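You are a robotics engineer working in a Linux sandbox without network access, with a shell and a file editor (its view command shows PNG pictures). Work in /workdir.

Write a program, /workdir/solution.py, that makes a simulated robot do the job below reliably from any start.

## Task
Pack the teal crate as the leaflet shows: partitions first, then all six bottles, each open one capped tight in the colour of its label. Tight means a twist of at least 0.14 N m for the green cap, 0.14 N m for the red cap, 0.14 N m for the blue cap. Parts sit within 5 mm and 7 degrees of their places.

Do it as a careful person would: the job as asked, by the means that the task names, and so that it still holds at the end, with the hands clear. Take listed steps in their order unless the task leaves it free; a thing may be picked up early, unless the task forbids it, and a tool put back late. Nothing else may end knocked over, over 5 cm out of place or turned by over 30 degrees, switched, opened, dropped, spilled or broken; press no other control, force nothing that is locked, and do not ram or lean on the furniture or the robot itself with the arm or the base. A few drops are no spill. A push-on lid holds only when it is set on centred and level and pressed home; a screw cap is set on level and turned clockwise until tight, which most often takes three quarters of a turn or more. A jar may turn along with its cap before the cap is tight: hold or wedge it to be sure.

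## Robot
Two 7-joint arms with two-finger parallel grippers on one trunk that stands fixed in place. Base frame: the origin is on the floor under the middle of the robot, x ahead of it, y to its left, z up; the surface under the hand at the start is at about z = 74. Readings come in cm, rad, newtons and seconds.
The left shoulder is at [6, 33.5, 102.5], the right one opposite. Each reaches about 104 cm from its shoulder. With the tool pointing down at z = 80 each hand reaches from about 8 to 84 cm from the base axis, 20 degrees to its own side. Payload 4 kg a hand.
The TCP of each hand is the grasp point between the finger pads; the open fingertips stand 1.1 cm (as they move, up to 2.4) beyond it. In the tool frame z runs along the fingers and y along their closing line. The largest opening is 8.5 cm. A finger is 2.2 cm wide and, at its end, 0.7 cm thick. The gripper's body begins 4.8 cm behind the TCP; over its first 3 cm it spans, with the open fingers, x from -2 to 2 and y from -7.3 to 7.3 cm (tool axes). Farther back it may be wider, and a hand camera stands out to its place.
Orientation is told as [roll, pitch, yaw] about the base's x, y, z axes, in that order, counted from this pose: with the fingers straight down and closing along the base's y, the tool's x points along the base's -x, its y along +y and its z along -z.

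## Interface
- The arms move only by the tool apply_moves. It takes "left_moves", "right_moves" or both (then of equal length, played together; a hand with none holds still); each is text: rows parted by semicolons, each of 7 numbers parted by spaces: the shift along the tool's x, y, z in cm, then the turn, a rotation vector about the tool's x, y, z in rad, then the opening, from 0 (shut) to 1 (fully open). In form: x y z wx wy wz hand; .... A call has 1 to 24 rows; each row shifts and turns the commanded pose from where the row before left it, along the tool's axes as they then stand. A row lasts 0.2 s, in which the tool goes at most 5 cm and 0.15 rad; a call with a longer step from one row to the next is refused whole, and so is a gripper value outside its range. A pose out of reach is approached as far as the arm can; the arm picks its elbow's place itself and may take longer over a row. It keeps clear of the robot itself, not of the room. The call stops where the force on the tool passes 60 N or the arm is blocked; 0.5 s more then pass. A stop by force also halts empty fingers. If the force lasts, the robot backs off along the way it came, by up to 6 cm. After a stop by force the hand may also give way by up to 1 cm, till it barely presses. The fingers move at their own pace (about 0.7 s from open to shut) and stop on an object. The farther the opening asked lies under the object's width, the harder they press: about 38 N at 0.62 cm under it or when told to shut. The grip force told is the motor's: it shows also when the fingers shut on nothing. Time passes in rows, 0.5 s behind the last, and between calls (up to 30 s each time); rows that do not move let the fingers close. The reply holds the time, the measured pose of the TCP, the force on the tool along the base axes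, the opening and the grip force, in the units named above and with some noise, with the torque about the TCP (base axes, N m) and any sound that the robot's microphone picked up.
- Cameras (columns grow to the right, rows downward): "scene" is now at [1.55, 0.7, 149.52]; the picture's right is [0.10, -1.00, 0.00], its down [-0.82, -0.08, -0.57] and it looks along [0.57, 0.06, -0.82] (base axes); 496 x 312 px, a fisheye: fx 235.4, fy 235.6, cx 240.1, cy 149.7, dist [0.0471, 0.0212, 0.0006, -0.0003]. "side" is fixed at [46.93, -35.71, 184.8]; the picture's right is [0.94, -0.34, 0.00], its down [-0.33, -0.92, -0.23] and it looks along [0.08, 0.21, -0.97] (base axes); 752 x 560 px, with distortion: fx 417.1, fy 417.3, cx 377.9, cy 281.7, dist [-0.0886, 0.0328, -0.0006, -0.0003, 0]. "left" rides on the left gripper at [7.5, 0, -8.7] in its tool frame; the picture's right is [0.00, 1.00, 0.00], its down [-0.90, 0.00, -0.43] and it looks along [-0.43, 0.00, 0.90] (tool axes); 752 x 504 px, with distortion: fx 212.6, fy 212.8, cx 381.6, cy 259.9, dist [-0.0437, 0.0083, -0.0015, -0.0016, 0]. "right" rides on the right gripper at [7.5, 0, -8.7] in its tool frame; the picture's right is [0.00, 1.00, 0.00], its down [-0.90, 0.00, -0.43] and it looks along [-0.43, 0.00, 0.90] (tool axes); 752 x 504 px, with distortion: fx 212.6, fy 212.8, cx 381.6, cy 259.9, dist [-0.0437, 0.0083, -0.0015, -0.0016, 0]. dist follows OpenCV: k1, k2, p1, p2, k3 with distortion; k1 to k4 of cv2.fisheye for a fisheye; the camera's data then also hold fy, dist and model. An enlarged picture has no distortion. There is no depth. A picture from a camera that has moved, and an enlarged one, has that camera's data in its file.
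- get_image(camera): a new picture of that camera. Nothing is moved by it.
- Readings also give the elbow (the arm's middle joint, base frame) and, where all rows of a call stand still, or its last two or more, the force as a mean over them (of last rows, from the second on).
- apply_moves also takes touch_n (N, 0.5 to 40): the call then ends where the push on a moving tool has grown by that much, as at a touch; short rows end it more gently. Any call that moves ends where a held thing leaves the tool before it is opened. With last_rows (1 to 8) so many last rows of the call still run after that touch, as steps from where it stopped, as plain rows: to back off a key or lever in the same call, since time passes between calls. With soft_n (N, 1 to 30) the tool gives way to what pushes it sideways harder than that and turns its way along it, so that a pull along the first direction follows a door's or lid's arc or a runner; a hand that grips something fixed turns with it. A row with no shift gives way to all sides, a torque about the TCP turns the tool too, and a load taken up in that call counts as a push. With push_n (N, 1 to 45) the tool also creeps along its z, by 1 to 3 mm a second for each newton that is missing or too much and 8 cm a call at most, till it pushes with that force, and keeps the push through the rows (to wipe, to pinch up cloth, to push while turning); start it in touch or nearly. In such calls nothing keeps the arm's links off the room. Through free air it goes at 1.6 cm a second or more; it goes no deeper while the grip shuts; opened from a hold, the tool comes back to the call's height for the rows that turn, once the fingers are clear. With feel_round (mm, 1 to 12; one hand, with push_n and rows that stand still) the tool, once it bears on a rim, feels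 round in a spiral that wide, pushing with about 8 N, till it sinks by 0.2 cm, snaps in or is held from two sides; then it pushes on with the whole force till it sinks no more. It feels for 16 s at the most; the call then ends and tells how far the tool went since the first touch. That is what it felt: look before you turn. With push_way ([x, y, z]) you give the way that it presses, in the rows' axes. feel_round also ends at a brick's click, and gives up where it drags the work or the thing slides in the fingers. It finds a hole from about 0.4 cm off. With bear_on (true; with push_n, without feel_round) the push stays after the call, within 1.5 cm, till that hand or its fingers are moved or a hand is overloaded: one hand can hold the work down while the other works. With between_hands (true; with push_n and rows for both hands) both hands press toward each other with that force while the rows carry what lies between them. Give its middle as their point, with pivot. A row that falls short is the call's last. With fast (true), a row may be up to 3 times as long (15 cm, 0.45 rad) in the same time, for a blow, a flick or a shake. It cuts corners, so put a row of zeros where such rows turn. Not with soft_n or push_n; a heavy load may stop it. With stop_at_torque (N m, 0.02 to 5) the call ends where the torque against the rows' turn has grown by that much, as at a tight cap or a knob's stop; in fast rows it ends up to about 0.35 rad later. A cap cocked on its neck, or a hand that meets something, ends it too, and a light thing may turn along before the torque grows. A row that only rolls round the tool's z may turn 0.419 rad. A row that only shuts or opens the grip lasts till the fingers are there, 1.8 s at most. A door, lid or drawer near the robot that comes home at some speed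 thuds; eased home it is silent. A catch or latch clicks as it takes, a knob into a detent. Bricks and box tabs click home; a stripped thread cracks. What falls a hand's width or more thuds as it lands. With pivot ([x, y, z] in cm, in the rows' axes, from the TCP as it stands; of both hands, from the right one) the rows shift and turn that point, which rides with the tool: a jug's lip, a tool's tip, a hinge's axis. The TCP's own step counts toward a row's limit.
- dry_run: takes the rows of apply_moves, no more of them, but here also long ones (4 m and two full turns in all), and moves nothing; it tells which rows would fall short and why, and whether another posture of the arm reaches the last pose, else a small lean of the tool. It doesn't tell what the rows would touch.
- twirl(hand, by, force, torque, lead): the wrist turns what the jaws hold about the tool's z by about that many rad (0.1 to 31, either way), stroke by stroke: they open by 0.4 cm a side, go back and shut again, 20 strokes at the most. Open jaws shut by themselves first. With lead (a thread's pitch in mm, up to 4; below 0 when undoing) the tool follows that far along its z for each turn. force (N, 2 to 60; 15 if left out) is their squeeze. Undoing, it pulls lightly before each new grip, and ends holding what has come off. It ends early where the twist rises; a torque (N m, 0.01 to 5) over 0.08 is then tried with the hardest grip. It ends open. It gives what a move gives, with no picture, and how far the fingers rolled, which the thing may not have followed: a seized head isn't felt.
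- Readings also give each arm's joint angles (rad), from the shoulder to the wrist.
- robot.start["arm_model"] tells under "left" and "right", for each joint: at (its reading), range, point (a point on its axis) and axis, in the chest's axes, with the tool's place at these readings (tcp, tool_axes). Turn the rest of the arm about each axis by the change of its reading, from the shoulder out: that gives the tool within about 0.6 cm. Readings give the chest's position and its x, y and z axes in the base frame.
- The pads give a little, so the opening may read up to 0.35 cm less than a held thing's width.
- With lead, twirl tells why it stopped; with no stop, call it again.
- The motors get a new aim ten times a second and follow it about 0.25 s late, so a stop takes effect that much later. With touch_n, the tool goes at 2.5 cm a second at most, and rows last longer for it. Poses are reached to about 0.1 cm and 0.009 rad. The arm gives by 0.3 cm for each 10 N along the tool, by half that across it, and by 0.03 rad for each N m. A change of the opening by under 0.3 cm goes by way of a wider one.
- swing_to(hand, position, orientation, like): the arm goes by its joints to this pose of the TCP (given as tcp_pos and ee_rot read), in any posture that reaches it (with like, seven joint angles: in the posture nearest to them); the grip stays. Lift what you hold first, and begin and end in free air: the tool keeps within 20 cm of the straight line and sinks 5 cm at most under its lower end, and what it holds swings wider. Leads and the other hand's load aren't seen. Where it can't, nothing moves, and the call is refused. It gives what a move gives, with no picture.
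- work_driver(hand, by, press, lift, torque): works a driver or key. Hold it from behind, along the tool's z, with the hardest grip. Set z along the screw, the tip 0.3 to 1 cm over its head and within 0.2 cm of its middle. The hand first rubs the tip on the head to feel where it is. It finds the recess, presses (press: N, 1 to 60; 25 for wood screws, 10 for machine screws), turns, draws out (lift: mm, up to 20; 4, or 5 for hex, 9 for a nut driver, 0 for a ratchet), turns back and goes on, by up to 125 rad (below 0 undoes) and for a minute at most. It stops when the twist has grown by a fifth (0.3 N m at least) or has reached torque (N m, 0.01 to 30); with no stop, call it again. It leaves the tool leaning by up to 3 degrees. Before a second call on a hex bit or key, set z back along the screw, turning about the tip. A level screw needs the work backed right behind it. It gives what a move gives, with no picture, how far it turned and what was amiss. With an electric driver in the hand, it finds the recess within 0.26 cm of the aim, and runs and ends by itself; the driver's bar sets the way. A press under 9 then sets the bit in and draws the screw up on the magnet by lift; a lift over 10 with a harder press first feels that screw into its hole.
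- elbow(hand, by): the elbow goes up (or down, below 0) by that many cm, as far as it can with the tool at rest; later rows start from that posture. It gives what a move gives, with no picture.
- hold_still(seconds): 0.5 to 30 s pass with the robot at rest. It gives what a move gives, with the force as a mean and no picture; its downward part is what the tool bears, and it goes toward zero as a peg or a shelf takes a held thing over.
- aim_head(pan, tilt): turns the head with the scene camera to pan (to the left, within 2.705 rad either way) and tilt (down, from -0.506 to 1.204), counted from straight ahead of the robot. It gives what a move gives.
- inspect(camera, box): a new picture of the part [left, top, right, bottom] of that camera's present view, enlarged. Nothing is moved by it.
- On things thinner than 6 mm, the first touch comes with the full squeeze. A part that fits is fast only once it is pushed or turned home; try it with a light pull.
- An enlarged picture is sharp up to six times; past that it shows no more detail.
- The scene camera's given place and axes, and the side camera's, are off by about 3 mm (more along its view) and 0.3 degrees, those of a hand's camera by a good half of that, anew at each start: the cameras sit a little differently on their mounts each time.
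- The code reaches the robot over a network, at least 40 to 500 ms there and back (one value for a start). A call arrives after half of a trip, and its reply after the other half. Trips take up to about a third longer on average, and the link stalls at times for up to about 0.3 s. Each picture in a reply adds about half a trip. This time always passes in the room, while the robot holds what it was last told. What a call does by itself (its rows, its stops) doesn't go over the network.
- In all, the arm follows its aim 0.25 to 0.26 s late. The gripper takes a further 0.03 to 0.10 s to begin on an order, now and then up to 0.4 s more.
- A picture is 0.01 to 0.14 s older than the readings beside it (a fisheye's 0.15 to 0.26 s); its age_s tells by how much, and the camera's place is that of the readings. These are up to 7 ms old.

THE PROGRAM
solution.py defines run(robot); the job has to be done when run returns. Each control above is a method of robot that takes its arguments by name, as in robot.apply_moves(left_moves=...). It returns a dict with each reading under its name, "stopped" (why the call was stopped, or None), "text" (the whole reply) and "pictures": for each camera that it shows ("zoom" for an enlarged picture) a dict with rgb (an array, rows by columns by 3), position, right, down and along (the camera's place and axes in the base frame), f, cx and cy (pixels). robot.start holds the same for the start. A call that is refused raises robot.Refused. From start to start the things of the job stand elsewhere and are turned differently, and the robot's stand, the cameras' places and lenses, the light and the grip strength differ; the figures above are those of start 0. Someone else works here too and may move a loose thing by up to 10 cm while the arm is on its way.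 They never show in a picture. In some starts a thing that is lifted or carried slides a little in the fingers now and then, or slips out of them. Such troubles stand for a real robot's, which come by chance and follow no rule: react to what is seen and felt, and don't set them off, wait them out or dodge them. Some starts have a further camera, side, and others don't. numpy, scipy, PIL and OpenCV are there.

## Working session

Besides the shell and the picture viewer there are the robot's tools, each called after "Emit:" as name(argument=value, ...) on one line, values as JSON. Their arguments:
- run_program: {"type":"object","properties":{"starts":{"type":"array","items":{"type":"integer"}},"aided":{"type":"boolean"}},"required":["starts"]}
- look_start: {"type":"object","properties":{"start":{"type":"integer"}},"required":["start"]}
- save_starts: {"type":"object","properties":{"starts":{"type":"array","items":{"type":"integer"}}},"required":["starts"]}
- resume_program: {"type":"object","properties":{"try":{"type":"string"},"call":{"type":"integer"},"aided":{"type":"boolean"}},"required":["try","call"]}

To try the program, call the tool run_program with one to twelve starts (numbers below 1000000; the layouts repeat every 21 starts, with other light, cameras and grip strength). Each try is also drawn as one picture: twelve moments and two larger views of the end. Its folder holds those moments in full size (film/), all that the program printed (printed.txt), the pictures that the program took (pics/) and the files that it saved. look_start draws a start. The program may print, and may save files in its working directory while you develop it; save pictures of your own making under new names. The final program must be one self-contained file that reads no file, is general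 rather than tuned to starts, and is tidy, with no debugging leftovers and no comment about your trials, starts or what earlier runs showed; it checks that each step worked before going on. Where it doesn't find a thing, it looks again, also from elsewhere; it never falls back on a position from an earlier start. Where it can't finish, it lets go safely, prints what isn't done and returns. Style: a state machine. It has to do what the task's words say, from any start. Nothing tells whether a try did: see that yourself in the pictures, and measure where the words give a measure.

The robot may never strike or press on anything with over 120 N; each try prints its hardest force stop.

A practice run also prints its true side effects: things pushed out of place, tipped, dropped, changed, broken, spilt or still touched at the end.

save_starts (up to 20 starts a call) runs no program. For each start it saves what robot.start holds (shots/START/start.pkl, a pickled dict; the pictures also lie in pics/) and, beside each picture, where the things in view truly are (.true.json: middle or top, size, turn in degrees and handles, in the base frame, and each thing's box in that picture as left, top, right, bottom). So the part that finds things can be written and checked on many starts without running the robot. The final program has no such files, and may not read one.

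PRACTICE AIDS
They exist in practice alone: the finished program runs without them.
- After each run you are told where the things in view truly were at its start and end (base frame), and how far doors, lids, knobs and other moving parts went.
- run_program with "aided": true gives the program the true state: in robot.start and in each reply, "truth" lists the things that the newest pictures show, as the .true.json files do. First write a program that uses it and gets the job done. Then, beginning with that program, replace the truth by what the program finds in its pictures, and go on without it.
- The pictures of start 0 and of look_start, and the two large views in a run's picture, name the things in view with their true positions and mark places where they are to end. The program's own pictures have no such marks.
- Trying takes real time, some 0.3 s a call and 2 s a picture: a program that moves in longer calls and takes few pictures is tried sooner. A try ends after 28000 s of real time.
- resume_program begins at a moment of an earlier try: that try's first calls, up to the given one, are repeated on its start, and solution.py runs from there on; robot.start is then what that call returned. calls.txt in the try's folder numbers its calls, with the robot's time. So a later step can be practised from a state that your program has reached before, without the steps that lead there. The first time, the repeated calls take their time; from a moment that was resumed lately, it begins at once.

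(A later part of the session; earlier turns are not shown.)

```bash
cd /workdir; ls; ls src dev; wc -l src/*; cat build.sh
```

```text
build.sh
dev
pics
runs
shots
solution.py
src
src_aided_v1
src_v2
src_v3
start0
tmp
truth.py
dev:
aided_eyes.py
b_close.py
b_close2.py
b_fallen.py
b_survey.py
base0.py
collect.py
colstat.py
d1.py
dims.py
dims2.py
drop.py
drop_data.py
fake.py
inh.py
kin_test.py
logs.py
mk_close.py
mk_fallen.py
mk_survey.py
mont.py
moves.py
rect.py
s1.py
s2.py
s3.py
show.sh
sub.py
t2.py
t3.py
t_kin.py
t_plan.py
twists.py
v1.py
v10.py
v2.py
v3.py
v4.py
v5.py
v6.py
v7.py
v8.py
v9.py
vis.py
w.py
watch.py

src:
1_model.py
2_arm.py
3_sight.py
3b_eyes.py
4_plan.py
5_job.py
  323 src/1_model.py
  218 src/2_arm.py
  253 src/3_sight.py
  201 src/3b_eyes.py
  294 src/4_plan.py
  463 src/5_job.py
 1752 total
#!/bin/sh
# ./build.sh [dev files...]
cd /workdir && cat src/1_model.py src/2_arm.py src/3_sight.py src/3b_eyes.py src/4_plan.py src/5_job.py "$@" > solution.py && python -c "import ast;ast.parse(open('solution.py').read())" && wc -l solution.py
```

```bash
cd /workdir; cat src/1_model.py
```

```text
"""Packs the teal sauce crate as its leaflet shows: partitions, capped bottles, open bottles, caps.

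Lengths are in cm, angles in rad. A pose is (x, y, z, roll, pitch, yaw) in the base frame; a frame is its
4 x 4 matrix. A thing's frame lies in the middle of its foot. A hand's frame lies in its TCP, with x pointing
away from its camera, y along the closing line and z up towards the wrist.
"""
import itertools
from dataclasses import dataclass

import cv2
import numpy as np
from scipy import ndimage
from scipy.sparse.csgraph import dijkstra
from scipy.spatial.transform import Rotation

TABLE = 74.0
CLEAR = TABLE + 16.2            # whatever is above this passes over every bottle, also those in the crate
ALOFT = TABLE + 24.0            # a hand that swings at this height stays above every bottle
CRATE_FLOOR, CRATE_RIM = 0.5, 6.8
PITCH = 5.4                     # from one cell of the crate to the next
PLATE_HEIGHT, PLATE_THICKNESS = 6.0, 0.3
GROOVE_FLOOR, GROOVES = 0.6, (-3.8, 0.0, 3.8)
CAP_RADIUS, CAP_HEIGHT = 1.6, 1.6
CAP_LOOSE, CAP_HOME = 13.0, 12.7        # height of a cap's foot on its bottle, set on and screwed down
FULL_OPENING = 8.5
TURN = 2 * np.pi

# Name, colour of the contents, colour of label and cap, cell (column, row), whether it comes capped.
BOTTLES = (
    ("ketchup", "dark red", "white", (-1, 1), True),
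    ("fish sauce", "brown", "yellow", (0, 1), True),
    ("chilli sauce", "orange", "black", (1, 1), True),
    ("vinegar", "cream", "green", (-1, -1), False),
    ("soy sauce", "black", "red", (0, -1), False),
    ("cooking oil", "gold", "blue", (1, -1), False),
)


# ---------------------------------------------------------------------------------------------- geometry

def frame(pose):
    pose = np.asarray(pose, float)
    flat = pose.reshape(-1, 6)
    result = np.tile(np.eye(4), (len(flat), 1, 1))
    result[:, :3, :3] = Rotation.from_euler("xyz", flat[:, 3:]).as_matrix()
    result[:, :3, 3] = flat[:, :3]
    return result.reshape(pose.shape[:-1] + (4, 4))


def at(x=0.0, y=0.0, z=0.0, roll=0.0, pitch=0.0, yaw=0.0):
    """Frames from pose parts, which may be arrays."""
    return frame(np.stack(np.broadcast_arrays(x, y, z, roll, pitch, yaw), -1))


def pose_of(frames):
    angles = Rotation.from_matrix(frames[..., :3, :3].reshape(-1, 3, 3)).as_euler("xyz")
    return np.concatenate([frames[..., :3, 3], angles.reshape(frames.shape[:-2] + (3,))], -1)


def carried(frames, points):
    """Points given in the frames' axes, in the axes that the frames are given in."""
    return points @ np.swapaxes(frames[..., :3, :3], -1, -2) + frames[..., None, :3, 3]


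def lifted(poses, rise):
    result = np.array(poses, float)
    result[..., 2] += rise
    return result


def nudged(frames, changes, pivots=None):
    """The frames after changes that are given in the pivots' axes, or else in level axes at the frames."""
    if pivots is None:
        pivots = at(*np.moveaxis(frames[..., :3, 3], -1, 0), yaw=np.arctan2(-frames[..., 0, 1], frames[..., 1, 1]))
    return pivots @ frame(changes) @ np.linalg.inv(pivots) @ frames


def wrapped(angle):
    return (angle + np.pi) % TURN - np.pi


def norm(vectors):
    return np.linalg.norm(vectors, axis=-1)


def distance(before, after):
    """How far a thing has moved, with a turn counted at 8 cm from its middle."""
    return norm(after[..., :3, 3] - before[..., :3, 3]) + 8 * norm(after[..., :3, 0] - before[..., :3, 0])


def ring(radius, z, count=12):
    angles = np.arange(count) * TURN / count
    return np.stack([radius * np.cos(angles), radius * np.sin(angles), np.full(count, z)], 1)


def grid(*axes):
    return np.array(list(itertools.product(*axes)), float)


def outline(half_x, half_y, z, spacing=0.7):
    xs, ys = (np.linspace(-half, half, int(2 * half / spacing) + 2) for half in (half_x, half_y))
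    return np.vstack([grid(xs, (-half_y, half_y), [z]), grid((-half_x, half_x), ys, [z])])


def fingertips(opening):
    """How far the fingertips stand beyond the TCP; the fingers swing on an arc."""
    return np.sqrt(5.75 ** 2 - (opening / 2 - 0.57) ** 2) - 3.3


def hand_boxes(opening):
    """The half of a hand with y > 0 as boxes, each with its span in x, y and z."""
    pad, tip = opening / 2, -fingertips(opening)
    return np.array([
        [(-1.1, 1.1), (pad, pad + 0.75), (tip, tip + 0.6)],
        [(-1.1, 1.1), (pad, pad + 1.3), (tip + 0.6, tip + 3.75)],
        [(-2.0, 2.0), (pad, min(pad + 3.5, 7.3)), (tip + 3.7, 4.8)],
        [(-2.2, 2.2), (0.0, 6.3 + pad / 4), (4.8, 7.8)],
        [(-4.4, 5.7), (0.0, 4.6), (7.8, 35.0)],
        [(-9.7, -3.7), (0.0, 2.2), (8.3, 11.7)],
        [(-7.5, 0.0), (0.0, 4.6), (15.0, 18.5)],
    ])


def hand_skin(opening, spacing=1.0):
    """Points along the edges of a hand's boxes."""
    points = []
    for box in hand_boxes(opening):
        for axis, (low, high) in enumerate(box):
            spans = list(box)
            spans[axis] = np.linspace(low, high, int((high - low) / spacing) + 2)
            points.append(grid(*spans))
    points = np.vstack(points)
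    return np.vstack([points, points * (1, -1, 1)])


def clearance(poses, opening, obstacles):
    """The gap between a hand at each of the poses and the nearest obstacle point or the table."""
    frames, boxes = frame(poses), hand_boxes(opening)
    corners = hand_skin(opening, spacing=100)
    gaps = carried(frames, corners)[..., 2].min(-1) - TABLE + 0.5
    for index, inverse in enumerate(np.linalg.inv(frames)):
        local = carried(inverse, obstacles)
        local = local[(norm(local[:, :2]) < 12) & (local[:, 2] > -4.5)]
        if len(local):
            local[:, 1] = abs(local[:, 1])
            outside = abs(local[:, None] - boxes.mean(2)) - np.ptp(boxes, axis=2) / 2
            gap = norm(np.maximum(outside, 0)) + np.minimum(outside.max(2), 0)
            gaps[index] = min(gaps[index], gap.min())
    return gaps


# ------------------------------------------------------------------------------------------------ things

BOARD = at(y=6.7, z=13.25, roll=1.103)      # the middle of the leaflet, which leans back from its front edge


@dataclass
class Piece:
    """A convex piece of a thing, of one colour."""
    colour: str
    corners: np.ndarray
    spots: np.ndarray           # points that show its colour
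    facing: np.ndarray = None   # the way each spot faces, if another piece may hide it


def block(colour, half_x, half_y, low, high, spacing=3.0):
    spots = [outline(half_x - 0.1, half_y - 0.1, z, spacing) for z in (low, high)]
    return Piece(colour, grid((-half_x, half_x), (-half_y, half_y), (low, high)), np.vstack(spots))


def turned(colour, *profile):
    """A round piece from the radii and heights of its profile."""
    radii, heights = np.transpose(profile)
    slope = (radii[0] - radii[-1]) / np.ptp(heights)
    spots = [ring(np.interp(z, heights, radii) - 0.04, z, 11) for z in heights[0] + np.ptp(heights) * np.array([0.2, 0.7])]
    return Piece(colour, np.vstack([ring(*point, 48) for point in profile]), np.vstack(spots),
                 np.tile(ring(1, slope, 11), (2, 1)))


def cap_piece(colour, foot):
    corners = [ring(radius, foot + z, 48) for radius, z in ((1.58, 0.05), (1.58, 1.43), (1.48, 1.58))]
    return Piece(colour, np.vstack(corners), np.vstack([ring(1.3, foot + z, 7) for z in (0.2, 1.5)]))


@dataclass(eq=False)
class Thing:
    name: str
    kind: str                   # leaflet, crate, holder, plate, bottle or cap
    colour: str                 # of a bottle: that of its label
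    contents: str = ""
    length: float = 0.0
    capped: bool = False
    seat: np.ndarray = None     # its place in the crate's frame
    bottle: "Thing" = None      # the bottle that a cap belongs on
    frame: np.ndarray = None    # where it was last seen
    base: "Thing" = None        # the crate or holder that it stands in
    tight: bool = False
    failures: int = 0

    @property
    def position(self):
        return self.frame[:3, 3]

    @property
    def packed(self):
        return self.base is not None and self.base.kind == "crate"

    @property
    def round(self):
        return self.kind in ("bottle", "cap")

    @property
    def upright(self):
        return self.frame[2, 2] > 0.999

    @property
    def height(self):
        return {"plate": PLATE_HEIGHT, "cap": CAP_HEIGHT, "bottle": CAP_HOME + CAP_HEIGHT}[self.kind]

    @property
    def width(self):
        """What the gripper reads when it holds the thing."""
        if self.kind == "plate":
            return PLATE_THICKNESS
        return 2.5 if self.kind == "bottle" and not self.capped else 3.15

    @property
    def ends(self):
        """The two ends of its foot, in its own frame."""
        return grid((-self.length / 2, self.length / 2), [0], [0])

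    def pieces(self):
        """What a camera sees of the thing."""
        if self.kind == "leaflet":
            return [Piece("paper", carried(BOARD, outline(21.0, 14.85, 0, 100)), carried(BOARD, outline(20.4, 14.3, 0, 3)))]
        if self.kind == "crate":
            return [block("teal", 8.18, 5.44, 0.0, 6.7), block("teal", 9.46, 3.56, 6.18, 6.58),
                    block("teal", 8.16, 5.68, 6.13, 6.66), block("teal", 8.16, 5.68, 0.25, 0.8)]
        if self.kind == "holder":
            return [Piece("wood", grid((-8.47, 8.47), (-5.47, 5.47), (0.0, 1.98)),
                          grid(np.linspace(-8.1, 8.1, 10), (-5.1, -2.7, -1.1, 1.1, 2.7, 5.1), [2.0]))]
        if self.kind == "plate" and self.base:
            return [block("tan", self.length / 2 - 0.02, PLATE_THICKNESS / 2, 5.84, 5.84, spacing=0.4)]
        if self.kind == "plate":
            half = self.length / 2 - 0.02
            return [Piece("card", grid((-half, half), (-0.15, 0.15), (0.05, 5.9)),
                          grid(np.linspace(0.4 - half, half - 0.4, 10), [0], (0.45, 2.1, 3.9, 5.5)))]
        if self.kind == "cap":
            return [cap_piece(self.colour, 0.0)]
        return [turned(self.contents, (2.15, 0.5), (2.25, 4.15)), turned(self.colour, (2.32, 4.15), (2.32, 7.92)),
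                turned(self.contents, (2.28, 7.92), (2.02, 9.0), (1.58, 10.35))
                ] + [cap_piece(self.colour, CAP_HOME)] * self.capped

    def solids(self):
        """The corners of convex solids that make up what the thing hides."""
        if self.kind == "crate":
            ends = grid((-8.1, -2.7, 2.7, 8.1), (-5.5, 0, 5.5), [0])[[0, 1, 2, 5, 8, 11, 10, 9, 6, 3, 0]]
            solids = [np.vstack([wall, lifted(wall, CRATE_RIM)]) for wall in zip(ends, ends[1:])]
            solids += [grid((8.1 * side, 9.5 * side), (-3.6, 3.6), [6.5]) for side in (1, -1)]
        elif self.kind == "plate":
            solids = [grid((-self.length / 2, self.length / 2), (-0.15, 0.15), (0, PLATE_HEIGHT))]
        else:
            solids = [piece.corners for piece in self.pieces()]
        return [carried(self.frame, corners) for corners in solids]

    def surroundings(self, margin):
        """The corners of a box round the thing."""
        corners = np.vstack([piece.corners for piece in self.pieces()])
        low, high = corners.min(0) - margin, corners.max(0) + margin
        return carried(self.frame, grid((low[0], high[0]), (low[1], high[1]), (0, high[2] - margin)))

    def plain_patch(self):
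        """Points that look all alike if the thing is the right way up: a cap's top, or where a partition has no slot."""
        if self.kind == "cap":
            return np.vstack([ring(radius, CAP_HEIGHT, 16) for radius in np.arange(0.6, 1.45, 0.08)])
        slots, heights = ((-PITCH / 2, PITCH / 2), (0.6, 2.4)) if self.length > 2 * PITCH else ([0], (3.6, 5.4))
        return np.vstack([grid(x + np.arange(-0.7, 0.7, 0.07), [0], np.linspace(*heights, 7)) for x in slots])

    def skin(self):
        """Points on the thing that a hand has to stay clear of."""
        if self.kind == "leaflet":
            points = [carried(BOARD, grid(np.linspace(-22, 22, 25), np.linspace(-15, 15.5, 18), [0.7]))]
        elif self.kind == "crate":
            points = [outline(8.25, 5.7, z) for z in (CRATE_RIM, 3.5)] + [
                outline(7.95, 5.25, CRATE_RIM), grid((-9.5, 9.5), np.linspace(-3.6, 3.6, 9), [6.2]),
                grid((-3.2, -2.2, 2.2, 3.2), (-4.65, 4.65), [6.1]), grid((-7.35, 7.35), (-0.5, 0.5), [6.1])]
        elif self.kind == "holder":
            points = [grid(np.linspace(-8.5, 8.5, 18), np.linspace(-5.5, 5.5, 12), [2.0])]
        elif self.kind == "plate":
            heights = (PLATE_HEIGHT, 4.5) if self.base else np.linspace(0, PLATE_HEIGHT, 7)
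            points = [outline(self.length / 2, PLATE_THICKNESS / 2, z, 0.5) for z in heights]
        elif self.kind == "cap":
            points = [ring(radius, z) for radius, z in ((0.7, 1.6), (1.6, 1.6), (1.6, 0.8), (1.6, 0.0))]
        else:
            neck = ((0.7, 14.3), (1.6, 14.3), (1.6, 12.7)) if self.capped else ((1.3, 14.0), (1.5, 12.4))
            body = ((1.4, 11.0), (1.8, 10.0), (2.1, 9.0), (2.3, 7.8), (2.3, 5.2), (2.3, 2.6), (2.2, 0.2))
            points = [ring(radius, z) for radius, z in neck + body]
        return carried(self.frame, np.vstack(points))


def skins(things, *but):
    """The points that a hand has to stay clear of, from all things whose place is known but the given ones."""
    return np.vstack([np.zeros((1, 3))] + [thing.skin() for thing in things
                                           if thing.frame is not None and thing not in but])


def parts_list():
    """The partitions, bottles and caps, in the leaflet's order."""
    plates = [Thing("long partition", "plate", "tan", length=15.6, seat=at(z=CRATE_FLOOR))] + [
        Thing(f"{which} short partition", "plate", "tan", length=10.2,
              seat=at(x=side * PITCH / 2, z=CRATE_FLOOR, yaw=np.pi / 2))
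        for which, side in (("first", -1), ("second", 1))]
    bottles = [Thing(f"{name} bottle", "bottle", label, contents, capped=capped,
                     seat=at(column * PITCH, row * PITCH / 2, CRATE_FLOOR))
               for name, contents, label, (column, row), capped in BOTTLES]
    caps = [Thing(f"{bottle.colour} cap", "cap", bottle.colour, bottle=bottle, seat=bottle.seat @ at(z=CAP_HOME))
            for bottle in bottles if not bottle.capped]
    return plates + bottles + caps


class Trouble(Exception):
    """A step did not work out."""
```

```bash
cd /workdir; cat src/2_arm.py src/3_sight.py
```

```text
# -------------------------------------------------------------------------------------------------- arms

class Arm:
    """One arm: its readings, its moves, and a model of its joints to rehearse moves with."""

    TO_TOOL = np.array([-1.0, 1.0, -1.0])       # from the hand's axes to those of the rows
    UPRIGHT = np.array([0.0, 0.5, 0.0, 1.3, 0.0, np.pi - 1.8, 0.0])
    WRIST = 30.95                               # from the TCP to the wrist

    def __init__(self, robot, name, readings):
        self.robot, self.name, self.readings = robot, name, readings
        self.side = 1 if name == "left" else -1
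        model = readings["arm_model"][name]
        chest = np.eye(4)
        chest[:3, :3], chest[:3, 3] = np.transpose(readings["chest axes"]), readings["chest position"]
        self.zero, self.limits = np.array(model["at"]), np.array(model["range"])
        self.points = carried(chest, np.array(model["point"]))
        self.axes = np.array(model["axis"]) @ chest[:3, :3].T
        self.axes /= norm(self.axes)[:, None]
        self.end = np.eye(4)
        self.end[:3, :3], self.end[:3, 3] = np.transpose(model["tool_axes"]) * self.TO_TOOL, model["tcp"]
        self.end = chest @ self.end
        self.shoulder = self.points[1]
        self.aim = self.unwound(self.reading("tcp_pos", "ee_rot"), self.joints)
        self.opening = FULL_OPENING
        self.load = self.hold = None            # the thing in the hand, and the hand's frame in that thing's frame
        self.rest = self.unwound([40.0, 44.0 * self.side, TABLE + 36, 0.0, -0.4, -1.0 * self.side])
        self.rest_joints = self.posture(self.rest)

    # Readings

    def reading(self, *names):
        return np.hstack([self.readings[f"{self.name}_{name}"] for name in names])

    @property
    def joints(self):
        return self.reading("joint angles")

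    @property
    def width(self):
        return self.reading("grip_width")[0]

    @property
    def pose(self):
        return self.near_aim(self.reading("tcp_pos", "ee_rot"))

    @property
    def holding(self):
        """Whether the fingers stand as far apart as the load is wide."""
        return bool(self.load) and abs(self.width - self.load.width) < (0.17 if self.load.kind == "plate" else 0.35)

    def near_aim(self, pose):
        """The same pose with its yaw within half a turn of the present aim."""
        return np.append(pose[:5], self.aim[5] + wrapped(pose[5] - self.aim[5]))

    def unwound(self, poses, joints=None):
        """The same poses with the yaw that keeps the last joint within its range, or that goes with its angle."""
        poses = np.array(poses, float)
        out = poses[..., :3] - self.shoulder
        middle = np.arctan2(out[..., 1], out[..., 0]) + np.pi - (0 if joints is None else self.side * joints[6])
        poses[..., 5] = middle + wrapped(poses[..., 5] - middle)
        return poses

    # Model

    def chain(self, joints):
        """For each set of joint angles: the hand's frame, and a point on each joint's axis and its direction."""
        total = np.tile(np.eye(4), (len(joints), 1, 1))
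        points, axes = np.empty((2, len(joints), 7, 3))
        for index, (point, axis) in enumerate(zip(self.points, self.axes)):
            points[:, index], axes[:, index] = total[:, :3, :3] @ point + total[:, :3, 3], total[:, :3, :3] @ axis
            step = np.tile(np.eye(4), (len(joints), 1, 1))
            step[:, :3, :3] = Rotation.from_rotvec(np.outer(joints[:, index] - self.zero[index], axis)).as_matrix()
            step[:, :3, 3] = point - step[:, :3, :3] @ point
            total = total @ step
        return total @ self.end, points, axes

    def links(self, joints):
        """Points along the arm from its shoulder to its gripper, for each set of joint angles."""
        points = self.chain(joints.reshape(-1, 7))[1][:, (1, 3, 5, 6)]
        points = [points[:, :-1] + share * np.diff(points, axis=1) for share in np.linspace(0, 1, 6)]
        return np.concatenate(points, 1).reshape(joints.shape[:-1] + (-1, 3))

    def follow(self, joints, goals):
        """One step of least joint motion towards the goal frames, and how far off they were."""
        hand, points, axes = self.chain(joints)
        jacobian = np.concatenate([np.cross(axes, hand[:, None, :3, 3] - points) / 100, axes], 2)
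        turn = Rotation.from_matrix(goals[:, :3, :3] @ np.swapaxes(hand[:, :3, :3], 1, 2)).as_rotvec()
        error = np.hstack([(goals[:, :3, 3] - hand[:, :3, 3]) / 100, turn])
        weights = np.linalg.solve(np.swapaxes(jacobian, 1, 2) @ jacobian + 3e-5 * np.eye(6), error[..., None])
        return joints + np.clip((jacobian @ weights)[..., 0], -0.5, 0.5), 100 * norm(error)

    def rehearse(self, routes, joints=None):
        """Plays routes of poses through, from the given joint angles or else from an elbow-up posture.

        Returns the joint angles at each pose and each route's strain, infinite where the arm cannot follow.
        """
        count = len(routes)
        from_upright = joints is None
        joints = np.tile(self.UPRIGHT if from_upright else joints, (count, 1))
        last = self.unwound(pose_of(self.chain(joints[:1])[0]), joints[0])
        postures, room = [], np.full((count, 7), np.inf)
        for goal in np.swapaxes(routes, 0, 1):
            way = goal - last
            steps = int(max(norm(way[:, :3]).max() / 7, abs(way[:, 3:]).max() / 0.35)) + 1
            for share in np.append(np.arange(1, steps + 1) / steps, [1, 1]):
                goals = frame(last + share * way)
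                joints, miss = self.follow(self.follow(joints, goals)[0], goals)
                if postures or (not from_upright and share > 0.3) or share == 1:
                    room = np.minimum(room, np.minimum(joints - self.limits[:, 0], self.limits[:, 1] - joints))
            room[miss > 0.1] = 0
            postures.append(joints)
            last = goal
        strain = 12 * (np.maximum(0.5 - room, 0) ** 2).sum(1)
        return np.stack(postures, 1), np.where(room.min(1) > 0.13, strain, np.inf)

    def posture(self, pose):
        """Joint angles for the pose, with the elbow up."""
        postures, strain = self.rehearse(pose[None, None])
        if np.isinf(strain[0]):
            raise Trouble(f"the {self.name} hand does not reach {pose[:3].round()}")
        return postures[0, 0]

    def aloft(self, poses, rise=0.0):
        """The poses at a height from which the arm may swing, and higher by at least the given rise."""
        return self.eased(lifted(poses, np.maximum(ALOFT - poses[..., 2], rise)))

    def eased(self, poses, reach=70.5):
        """The poses, tipped outwards about the TCP as far as it takes to bring the wrist within reach."""
        frames = frame(poses)
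        out = frames[..., :3, 3] - self.shoulder
        axis = np.cross(out, (0, 0, 1))
        axis /= norm(axis)[..., None]
        for _ in range(40):
            too_far = norm(out + self.WRIST * frames[..., :3, 2]) > reach
            if not too_far.any():
                break
            tip = Rotation.from_rotvec((0.02 * too_far[..., None] * axis).reshape(-1, 3)).as_matrix()
            frames[..., :3, :3] = tip.reshape(frames.shape[:-2] + (3, 3)) @ frames[..., :3, :3]
        result = pose_of(frames)
        result[..., 5] = poses[..., 5] + wrapped(result[..., 5] - poses[..., 5])
        return result

    # Moves

    def call(self, control, **arguments):
        reply = getattr(self.robot, control)(**arguments)
        self.readings.update(reply)
        if self.load:
            self.load.frame = frame(self.pose) @ np.linalg.inv(self.hold)
        return reply

    def move(self, *poses, pace=2.5, spin=0.13, opening=None, **options):
        """Goes through the poses by so many cm and rad a row (pace may be one for each). Tells why it stopped."""
        path = [self.aim]
        for pose, step in zip(poses, np.broadcast_to(pace, len(poses))):
            way = pose - path[-1]
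            count = int(max(norm(way[:3]) / step, norm(way[3:]) / spin)) + 1
            path += list(path[-1] + np.outer(np.arange(1, count + 1) / count, way))
        if opening is not None:
            self.opening = opening
        frames = frame(path)
        steps = np.linalg.inv(frames[:-1]) @ frames[1:]
        rows = np.column_stack([steps[:, :3, 3] * self.TO_TOOL,
                                Rotation.from_matrix(steps[:, :3, :3]).as_rotvec() * self.TO_TOOL,
                                np.full(len(steps), self.opening / FULL_OPENING)])
        for first in range(0, len(rows), 24):
            text = ";".join(" ".join(f"{value:.5f}" for value in row) for row in rows[first:first + 24])
            stopped = self.call("apply_moves", **{f"{self.name}_moves": text}, **options)["stopped"]
            self.aim = path[min(first + 24, len(rows))]
            if stopped:
                self.resync(path[first:first + 25])
                return stopped
        if "push_n" in options or norm((self.pose - self.aim)[:3]) > 0.6:
            self.aim = self.pose
        return None

    def resync(self, path):
        """Takes the measured pose, which lies somewhere on the path, as the aim."""
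        self.aim = min(path, key=lambda pose: abs(wrapped(pose[5] - self.pose[5])))
        self.aim = self.pose

    def go(self, *poses, **options):
        """A move through free air that has to arrive."""
        stopped = self.move(*poses, **options)
        if stopped or norm((self.pose - poses[-1])[:3]) > 1.0:
            raise Trouble(f"the {self.name} hand did not get through: {stopped or 'out of reach'}")

    def settle(self, pose, tolerance=0.05):
        """Goes to the pose and takes out what error is left."""
        self.go(pose, pace=1.0)
        for _ in range(3):
            self.wait()
            error = pose - self.pose
            if norm(error[:3]) + 5 * norm(error[3:]) < 2 * tolerance:
                break
            self.move(self.aim + 0.8 * error)
            self.aim = np.array(pose)

    def grip(self, opening):
        return self.move(self.aim, opening=opening)

    def wait(self, seconds=0.5):
        self.call("hold_still", seconds=seconds)

    def swing(self, pose, joints):
        """Goes by the joints into the given posture."""
        try:
            self.call("swing_to", hand=self.name, position=pose[:3].tolist(),
                      orientation=wrapped(pose[3:]).tolist(), like=joints.tolist())
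        except self.robot.Refused as refusal:
            raise Trouble(f"the {self.name} arm cannot swing there: {refusal}")
        self.aim = self.unwound(pose, self.joints)
        if norm((self.pose - self.aim)[:3]) > 1.0:
            self.aim = self.unwound(self.pose, self.joints)
            raise Trouble(f"the {self.name} arm did not end its swing")


# ------------------------------------------------------------------------------------------------- sight

# Hue and its tolerance in degrees, then the ranges of saturation and brightness, with the table as white.
COLOURS = {
    "teal": (176, 17, (0.25, 2), (0.1, 2)),
    "green": (129, 20, (0.25, 2), (0.2, 2)),
    "blue": (220, 20, (0.25, 2), (0.2, 2)),
    "red": (0, 10, (0.4, 2), (0.35, 2)),
    "yellow": (51, 12, (0.4, 2), (0.5, 2)),
    "white": (0, 180, (-1, 0.16), (0.6, 3)),
    "paper": (0, 180, (-1, 0.14), (1.15, 3)),
    "black": (0, 180, (-1, 0.14), (-1, 0.48)),
    "dark red": (2, 9, (0.27, 0.65), (0.35, 1.1)),
    "brown": (19, 10, (0.17, 0.48), (0.3, 0.8)),
    "orange": (16, 7, (0.35, 2), (0.55, 2)),
    "cream": (52, 25, (0.07, 0.22), (0.6, 1.5)),
    "gold": (44, 8, (0.3, 0.75), (0.55, 2)),
    "wood": (32, 10, (0.2, 0.55), (0.15, 1.5)),
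    "tan": (34, 11, (0.12, 0.27), (0.55, 1.5)),
    "card": (38, 17, (0.1, 0.28), (0.4, 1.5)),
}


def shades(rgb):
    """Colours as two parts of chroma and a brightness."""
    red, green, blue = np.moveaxis(rgb, -1, 0)
    return red - (green + blue) / 2, 0.866 * (green - blue), np.maximum(np.maximum(red, green), blue)


def likeness(rgb, colour):
    """From 0 to 1: how well the colours match the named one."""
    def within(value, span, soft):
        return np.clip(np.minimum(value - span[0], span[1] - value) / soft + 0.7, 0, 1)

    hue, tolerance, saturation, brightness = COLOURS[colour]
    reddish, yellowish, bright = shades(rgb)
    off_hue = abs(wrapped(np.arctan2(yellowish, reddish) - np.radians(hue)))
    return (within(np.degrees(off_hue), (-180, tolerance + 2), 8) * within(bright, brightness, 0.15)
            * within(np.hypot(reddish, yellowish) / (bright + 0.1), saturation, 0.06))


def camera_frame(data):
    result = np.eye(4)
    result[:3] = np.column_stack([data["right"], data["down"], data["along"], data["position"]])
    return result


class Picture:
    """An enlarged picture with its camera, and maps of what the robot and other things hide in it."""

    def __init__(self, data, camera, robot_solids):
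        self.camera, self.focal, self.middle = camera, data["f"], np.array([data["cx"], data["cy"]])
        self.rgb = np.float32(data["rgb"])
        self.size = np.array(self.rgb.shape[1::-1])
        self.blind = self.painted(robot_solids, lambda corners: 1.0) > 0
        self.hide_behind([])
        self.maps = {}

    def project(self, points):
        local = (points - self.camera[:3, 3]) @ self.camera[:3, :3]
        return local[..., :2] / np.maximum(local[..., 2:], 1) * self.focal + self.middle

    def nearness(self, points):
        return 1 / (1 + norm(points[..., :2] - self.camera[:2, 3]))

    def painted(self, solids, value):
        """A map of the highest value of the convex solids that cover each pixel."""
        image = np.zeros(self.rgb.shape[:2], np.float32)
        for corners in sorted(solids, key=value):
            if ((corners - self.camera[:3, 3]) @ self.camera[:3, 2]).min() > 0.3:
                hull = cv2.convexHull(np.int32(np.clip(self.project(corners), -3e4, 3e4)))
                cv2.fillConvexPoly(image, hull, value(corners))
        return cv2.dilate(image, np.ones((7, 7)))

    def hide_behind(self, solids):
        """Seen from above, a solid can only hide what lies lower than its top and beyond its near side."""
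        self.tops = self.painted(solids, lambda corners: corners[:, 2].max())
        self.fronts = self.painted(solids, lambda corners: self.nearness(
            np.clip(self.camera[:3, 3], corners.min(0), corners.max(0))))

    def read(self, image, points):
        """The image's values where the points show, and whether they do show."""
        pixels = np.rint(self.project(points)).astype(int)
        inside = np.clip(pixels, 3, self.size - 4)
        place = inside[..., 1], inside[..., 0]
        hidden = (self.tops[place] > points[..., 2] + 0.45) & (self.fronts[place] > self.nearness(points))
        return image[place], (inside == pixels).all(-1) & ~hidden & ~self.blind[place]

    def table_colour(self):
        """The colour of the bare table, or None if too little of it shows."""
        colours, shown = self.read(self.rgb, grid(np.arange(42, 86, 0.7), np.arange(-54, 48, 0.7), [TABLE]))
        bright = colours.mean(1)
        grey = shown & (np.ptp(colours, axis=1) < 0.22 * bright) & (bright > 70)
        if grey.sum() < 25:
            return None
        return np.median(colours[grey & (bright >= np.percentile(bright[grey], 40))], 0)

    def colour_map(self, colour):
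        if colour not in self.maps:
            self.maps[colour] = cv2.blur(likeness(self.rgb, colour), (3, 3))
        return self.maps[colour]

    def contour(self, pieces, place):
        """Points on the outlines that show of the pieces, the way out in the picture, and the colours either side."""
        pieces = sorted(pieces, key=lambda piece: norm(carried(place, piece.corners).mean(0) - self.camera[:3, 3]))
        polygons = []
        for piece in pieces:
            pixels = self.project(carried(place, piece.corners))
            order = cv2.convexHull(np.float32(pixels), returnPoints=False)[:, 0]
            sides = np.roll(pixels[order], -1, 0) - pixels[order]
            outwards = sides[:, ::-1] * (1, -1) / (norm(sides)[:, None] + 1e-9)
            polygons.append((piece.corners[order], norm(sides), outwards, (outwards * pixels[order]).sum(1)))
        found, names = [], np.array([piece.colour for piece in pieces])
        plain = len(set(names)) == 1
        for index, (corners, lengths, outwards, _) in enumerate(polygons):
            counts = np.clip(lengths // 4, 8 if len(lengths) == 4 else 1, 40).astype(int)
            side = np.repeat(np.arange(len(counts)), counts)
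            share = np.concatenate([(np.arange(count) + 0.5) / count for count in counts])[:, None]
            points = corners[side] * (1 - share) + np.roll(corners, -1, 0)[side] * share
            shown = self.read(self.blind, carried(place, points))[1]
            beside = self.project(carried(place, points)) + 0.5 * outwards[side]
            within = np.array([(beside @ normals.T < limits).all(1) for _, _, normals, limits in polygons])
            within[index] = False
            shown &= ~within[:None if plain else index].any(0)
            colours = np.where(within.any(0), names[within.argmax(0)], "")
            colours = np.column_stack([np.full(len(side), names[index]), colours])
            found.append((points[shown], outwards[side][shown], colours[shown]))
        return [np.concatenate(part) for part in zip(*found)]

    def edges(self, pixels, outwards, colours, reach):
        """Along a line across each outline point: how far out each step in colour lies, and how well it fits."""
        offsets = np.arange(-reach - 5.0, reach + 6)
        lines = pixels[:, None] + offsets[:, None] * outwards[:, None]
        rgb = np.mean([cv2.remap(self.rgb, np.float32(lines + shift * outwards[:, None, ::-1] * (1, -1)), None,
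                                 cv2.INTER_LINEAR, borderMode=cv2.BORDER_REPLICATE) for shift in (-1.5, 0, 1.5)], 0)
        reddish, yellowish, bright = shades(rgb)
        slopes = ndimage.gaussian_filter1d([reddish, yellowish, 0.7 * rgb.mean(2)], 1.0, axis=2, order=1)
        step = np.linalg.norm(slopes, axis=0)
        before, after = np.roll(step, 1, 1), np.roll(step, -1, 1)
        peak = (step > before) & (step >= after) & (abs(offsets) <= reach)
        like = np.zeros_like(step)
        for sign, names in zip((1, -1), colours.T):
            for colour in set(names) - {""}:
                like[names == colour] += sign * likeness(rgb[names == colour], colour)
        like = ndimage.uniform_filter1d(like, 3, axis=1)
        leaves = np.clip(np.roll(like, 3, 1) - np.roll(like, -3, 1), 0, 1)
        contrast = (step / (bright + 0.2)) ** 2
        return (offsets + peak * (after - before) / (2 * (2 * step - before - after) + 1e-9),
                peak * contrast / (contrast + 0.02 ** 2) * (0.3 + 0.7 * leaves))


def colour_scores(pieces, frames, pictures):
    """From 0 to 1 for each frame: how well the pictures show the pieces' colours there. What is hidden counts 0.25."""
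    scores, weights = [], []
    for piece in pieces:
        points = carried(frames, piece.spots)
        matches, count, faced = np.zeros((3,) + points.shape[:2])
        for picture in pictures:
            like, shown = picture.read(picture.colour_map(piece.colour), points)
            facing = True
            if piece.facing is not None:
                ray = picture.camera[:3, 3] - points
                square = (piece.facing @ np.swapaxes(frames[:, :3, :3], 1, 2) * ray).sum(2) / norm(ray)
                facing = np.clip(2.5 * square - 0.25, 0, 1)
            matches, count, faced = matches + like * shown * facing, count + shown * facing, np.maximum(faced, facing)
        scores.append((((matches + 0.0075) / (count + 0.03) * faced).sum(1) + 0.125) / (faced.sum(1) + 0.5))
        weights.append(np.clip(faced.mean(1), 0.01, 0.35))
    return np.exp(np.average(np.log(scores), 0, np.array(weights)))


@dataclass
class Fit:
    change: np.ndarray
    error: np.ndarray           # of each part of the change
    quality: float              # from 0 to 1: how much of the outline lies on fitting edges
    points: int


def align(pieces, pictures, place, spread):
    """Lays the pieces' outlines on the pictures' edges.

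    place(change, picture) gives the pieces' frame after a change, whose parts may be off by the given spread.
    """
    spread = np.array(spread, float)
    free = np.diag(spread)[spread > 0]
    amounts, fit = np.zeros(len(free)), Fit(0 * spread, spread, 0.0, 0)
    for share in (1.0, 0.15):
        lines = []
        for picture in pictures:
            now = place(amounts @ free, picture)
            points, outwards, colours = picture.contour(pieces, now)
            if len(points):
                pixels = picture.project(carried(now, points))
                moved = [picture.project(carried(place(amounts @ free + step / 100, picture), points)) for step in free]
                lines.append((picture, pixels, outwards, colours, 100 * ((moved - pixels) * outwards).sum(2).T))
        if not lines:
            break
        slopes = np.vstack([line[-1] for line in lines])
        reach = int(np.clip(2 * share * norm(slopes).max(), 4, 70))
        offsets, strength = map(np.vstack, zip(*[line[0].edges(*line[1:4], reach) for line in lines]))
        width = max(reach / 12, 1.0)
        step = best_guess(slopes, strength, width) if share == 1 else 0 * amounts
        for sigma in np.geomspace(width + 1, 1.0, 6):
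            match = strength * np.exp(-0.5 * ((offsets - (slopes @ step)[:, None]) / sigma) ** 2)
            weights = match / (match.sum(1, keepdims=True) + 0.3) / 4
            certainty = (slopes.T * weights.sum(1)) @ slopes + np.eye(len(free))
            step = np.linalg.solve(certainty, slopes.T @ (weights * offsets).sum(1) - amounts)
        amounts = amounts + step
        fit = Fit(amounts @ free, np.sqrt(np.diag(np.linalg.inv(certainty))) @ free,
                  match.max(1).sum() / (len(slopes) + 8), len(slopes))
    return fit


def best_guess(slopes, strength, width):
    """Out of many changes, the one that brings most outline points onto edges."""
    table = ndimage.gaussian_filter1d(ndimage.maximum_filter1d(strength, int(2 * width) | 1, axis=1), width, axis=1)
    guesses = np.random.default_rng(0).normal(size=(1500, slopes.shape[1])) * np.linspace(0, 1.2, 1500)[:, None] ** 0.5
    columns = np.clip(np.rint(slopes @ guesses.T).astype(int) + table.shape[1] // 2, 0, table.shape[1] - 1)
    return guesses[(np.take_along_axis(table, columns, 1).sum(0) - 0.3 * norm(guesses) ** 2).argmax()]


@dataclass
class Sighting:
    frame: np.ndarray
    colour: float               # from 0 to 1: how well the colours fit
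    fit: Fit

    @property
    def score(self):
        return self.colour * self.fit.quality


def sight(pieces, pictures, start, spread, pivot=None):
    """Where the pieces fit the pictures best, within the given spread of the frame."""
    fit = align(pieces, pictures, lambda change, _: nudged(start, change, pivot), spread)
    found = nudged(start, fit.change, pivot)
    return Sighting(found, colour_scores(pieces, found[None], pictures)[0], fit)


def seek(pieces, pictures, frames, spread):
    """Picks the most likely of many frames by colour, and the best of those by the outline."""
    noise = np.random.default_rng(0).normal(size=(80, 6)) * spread
    scores, sightings = colour_scores(pieces, frames, pictures), []
    enough = 0.7 * scores.max()
    while len(sightings) < 4 and scores.max() >= enough:
        start = frames[scores.argmax()]
        scores[distance(frames, start) < 6 * max(spread)] = -1
        for share in (1.0, 0.5):
            near = nudged(start, share * noise)
            start = near[colour_scores(pieces, near, pictures).argmax()]
        sightings.append(sight(pieces, pictures, start, spread))
    return max(sightings, key=lambda sighting: sighting.score)
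```

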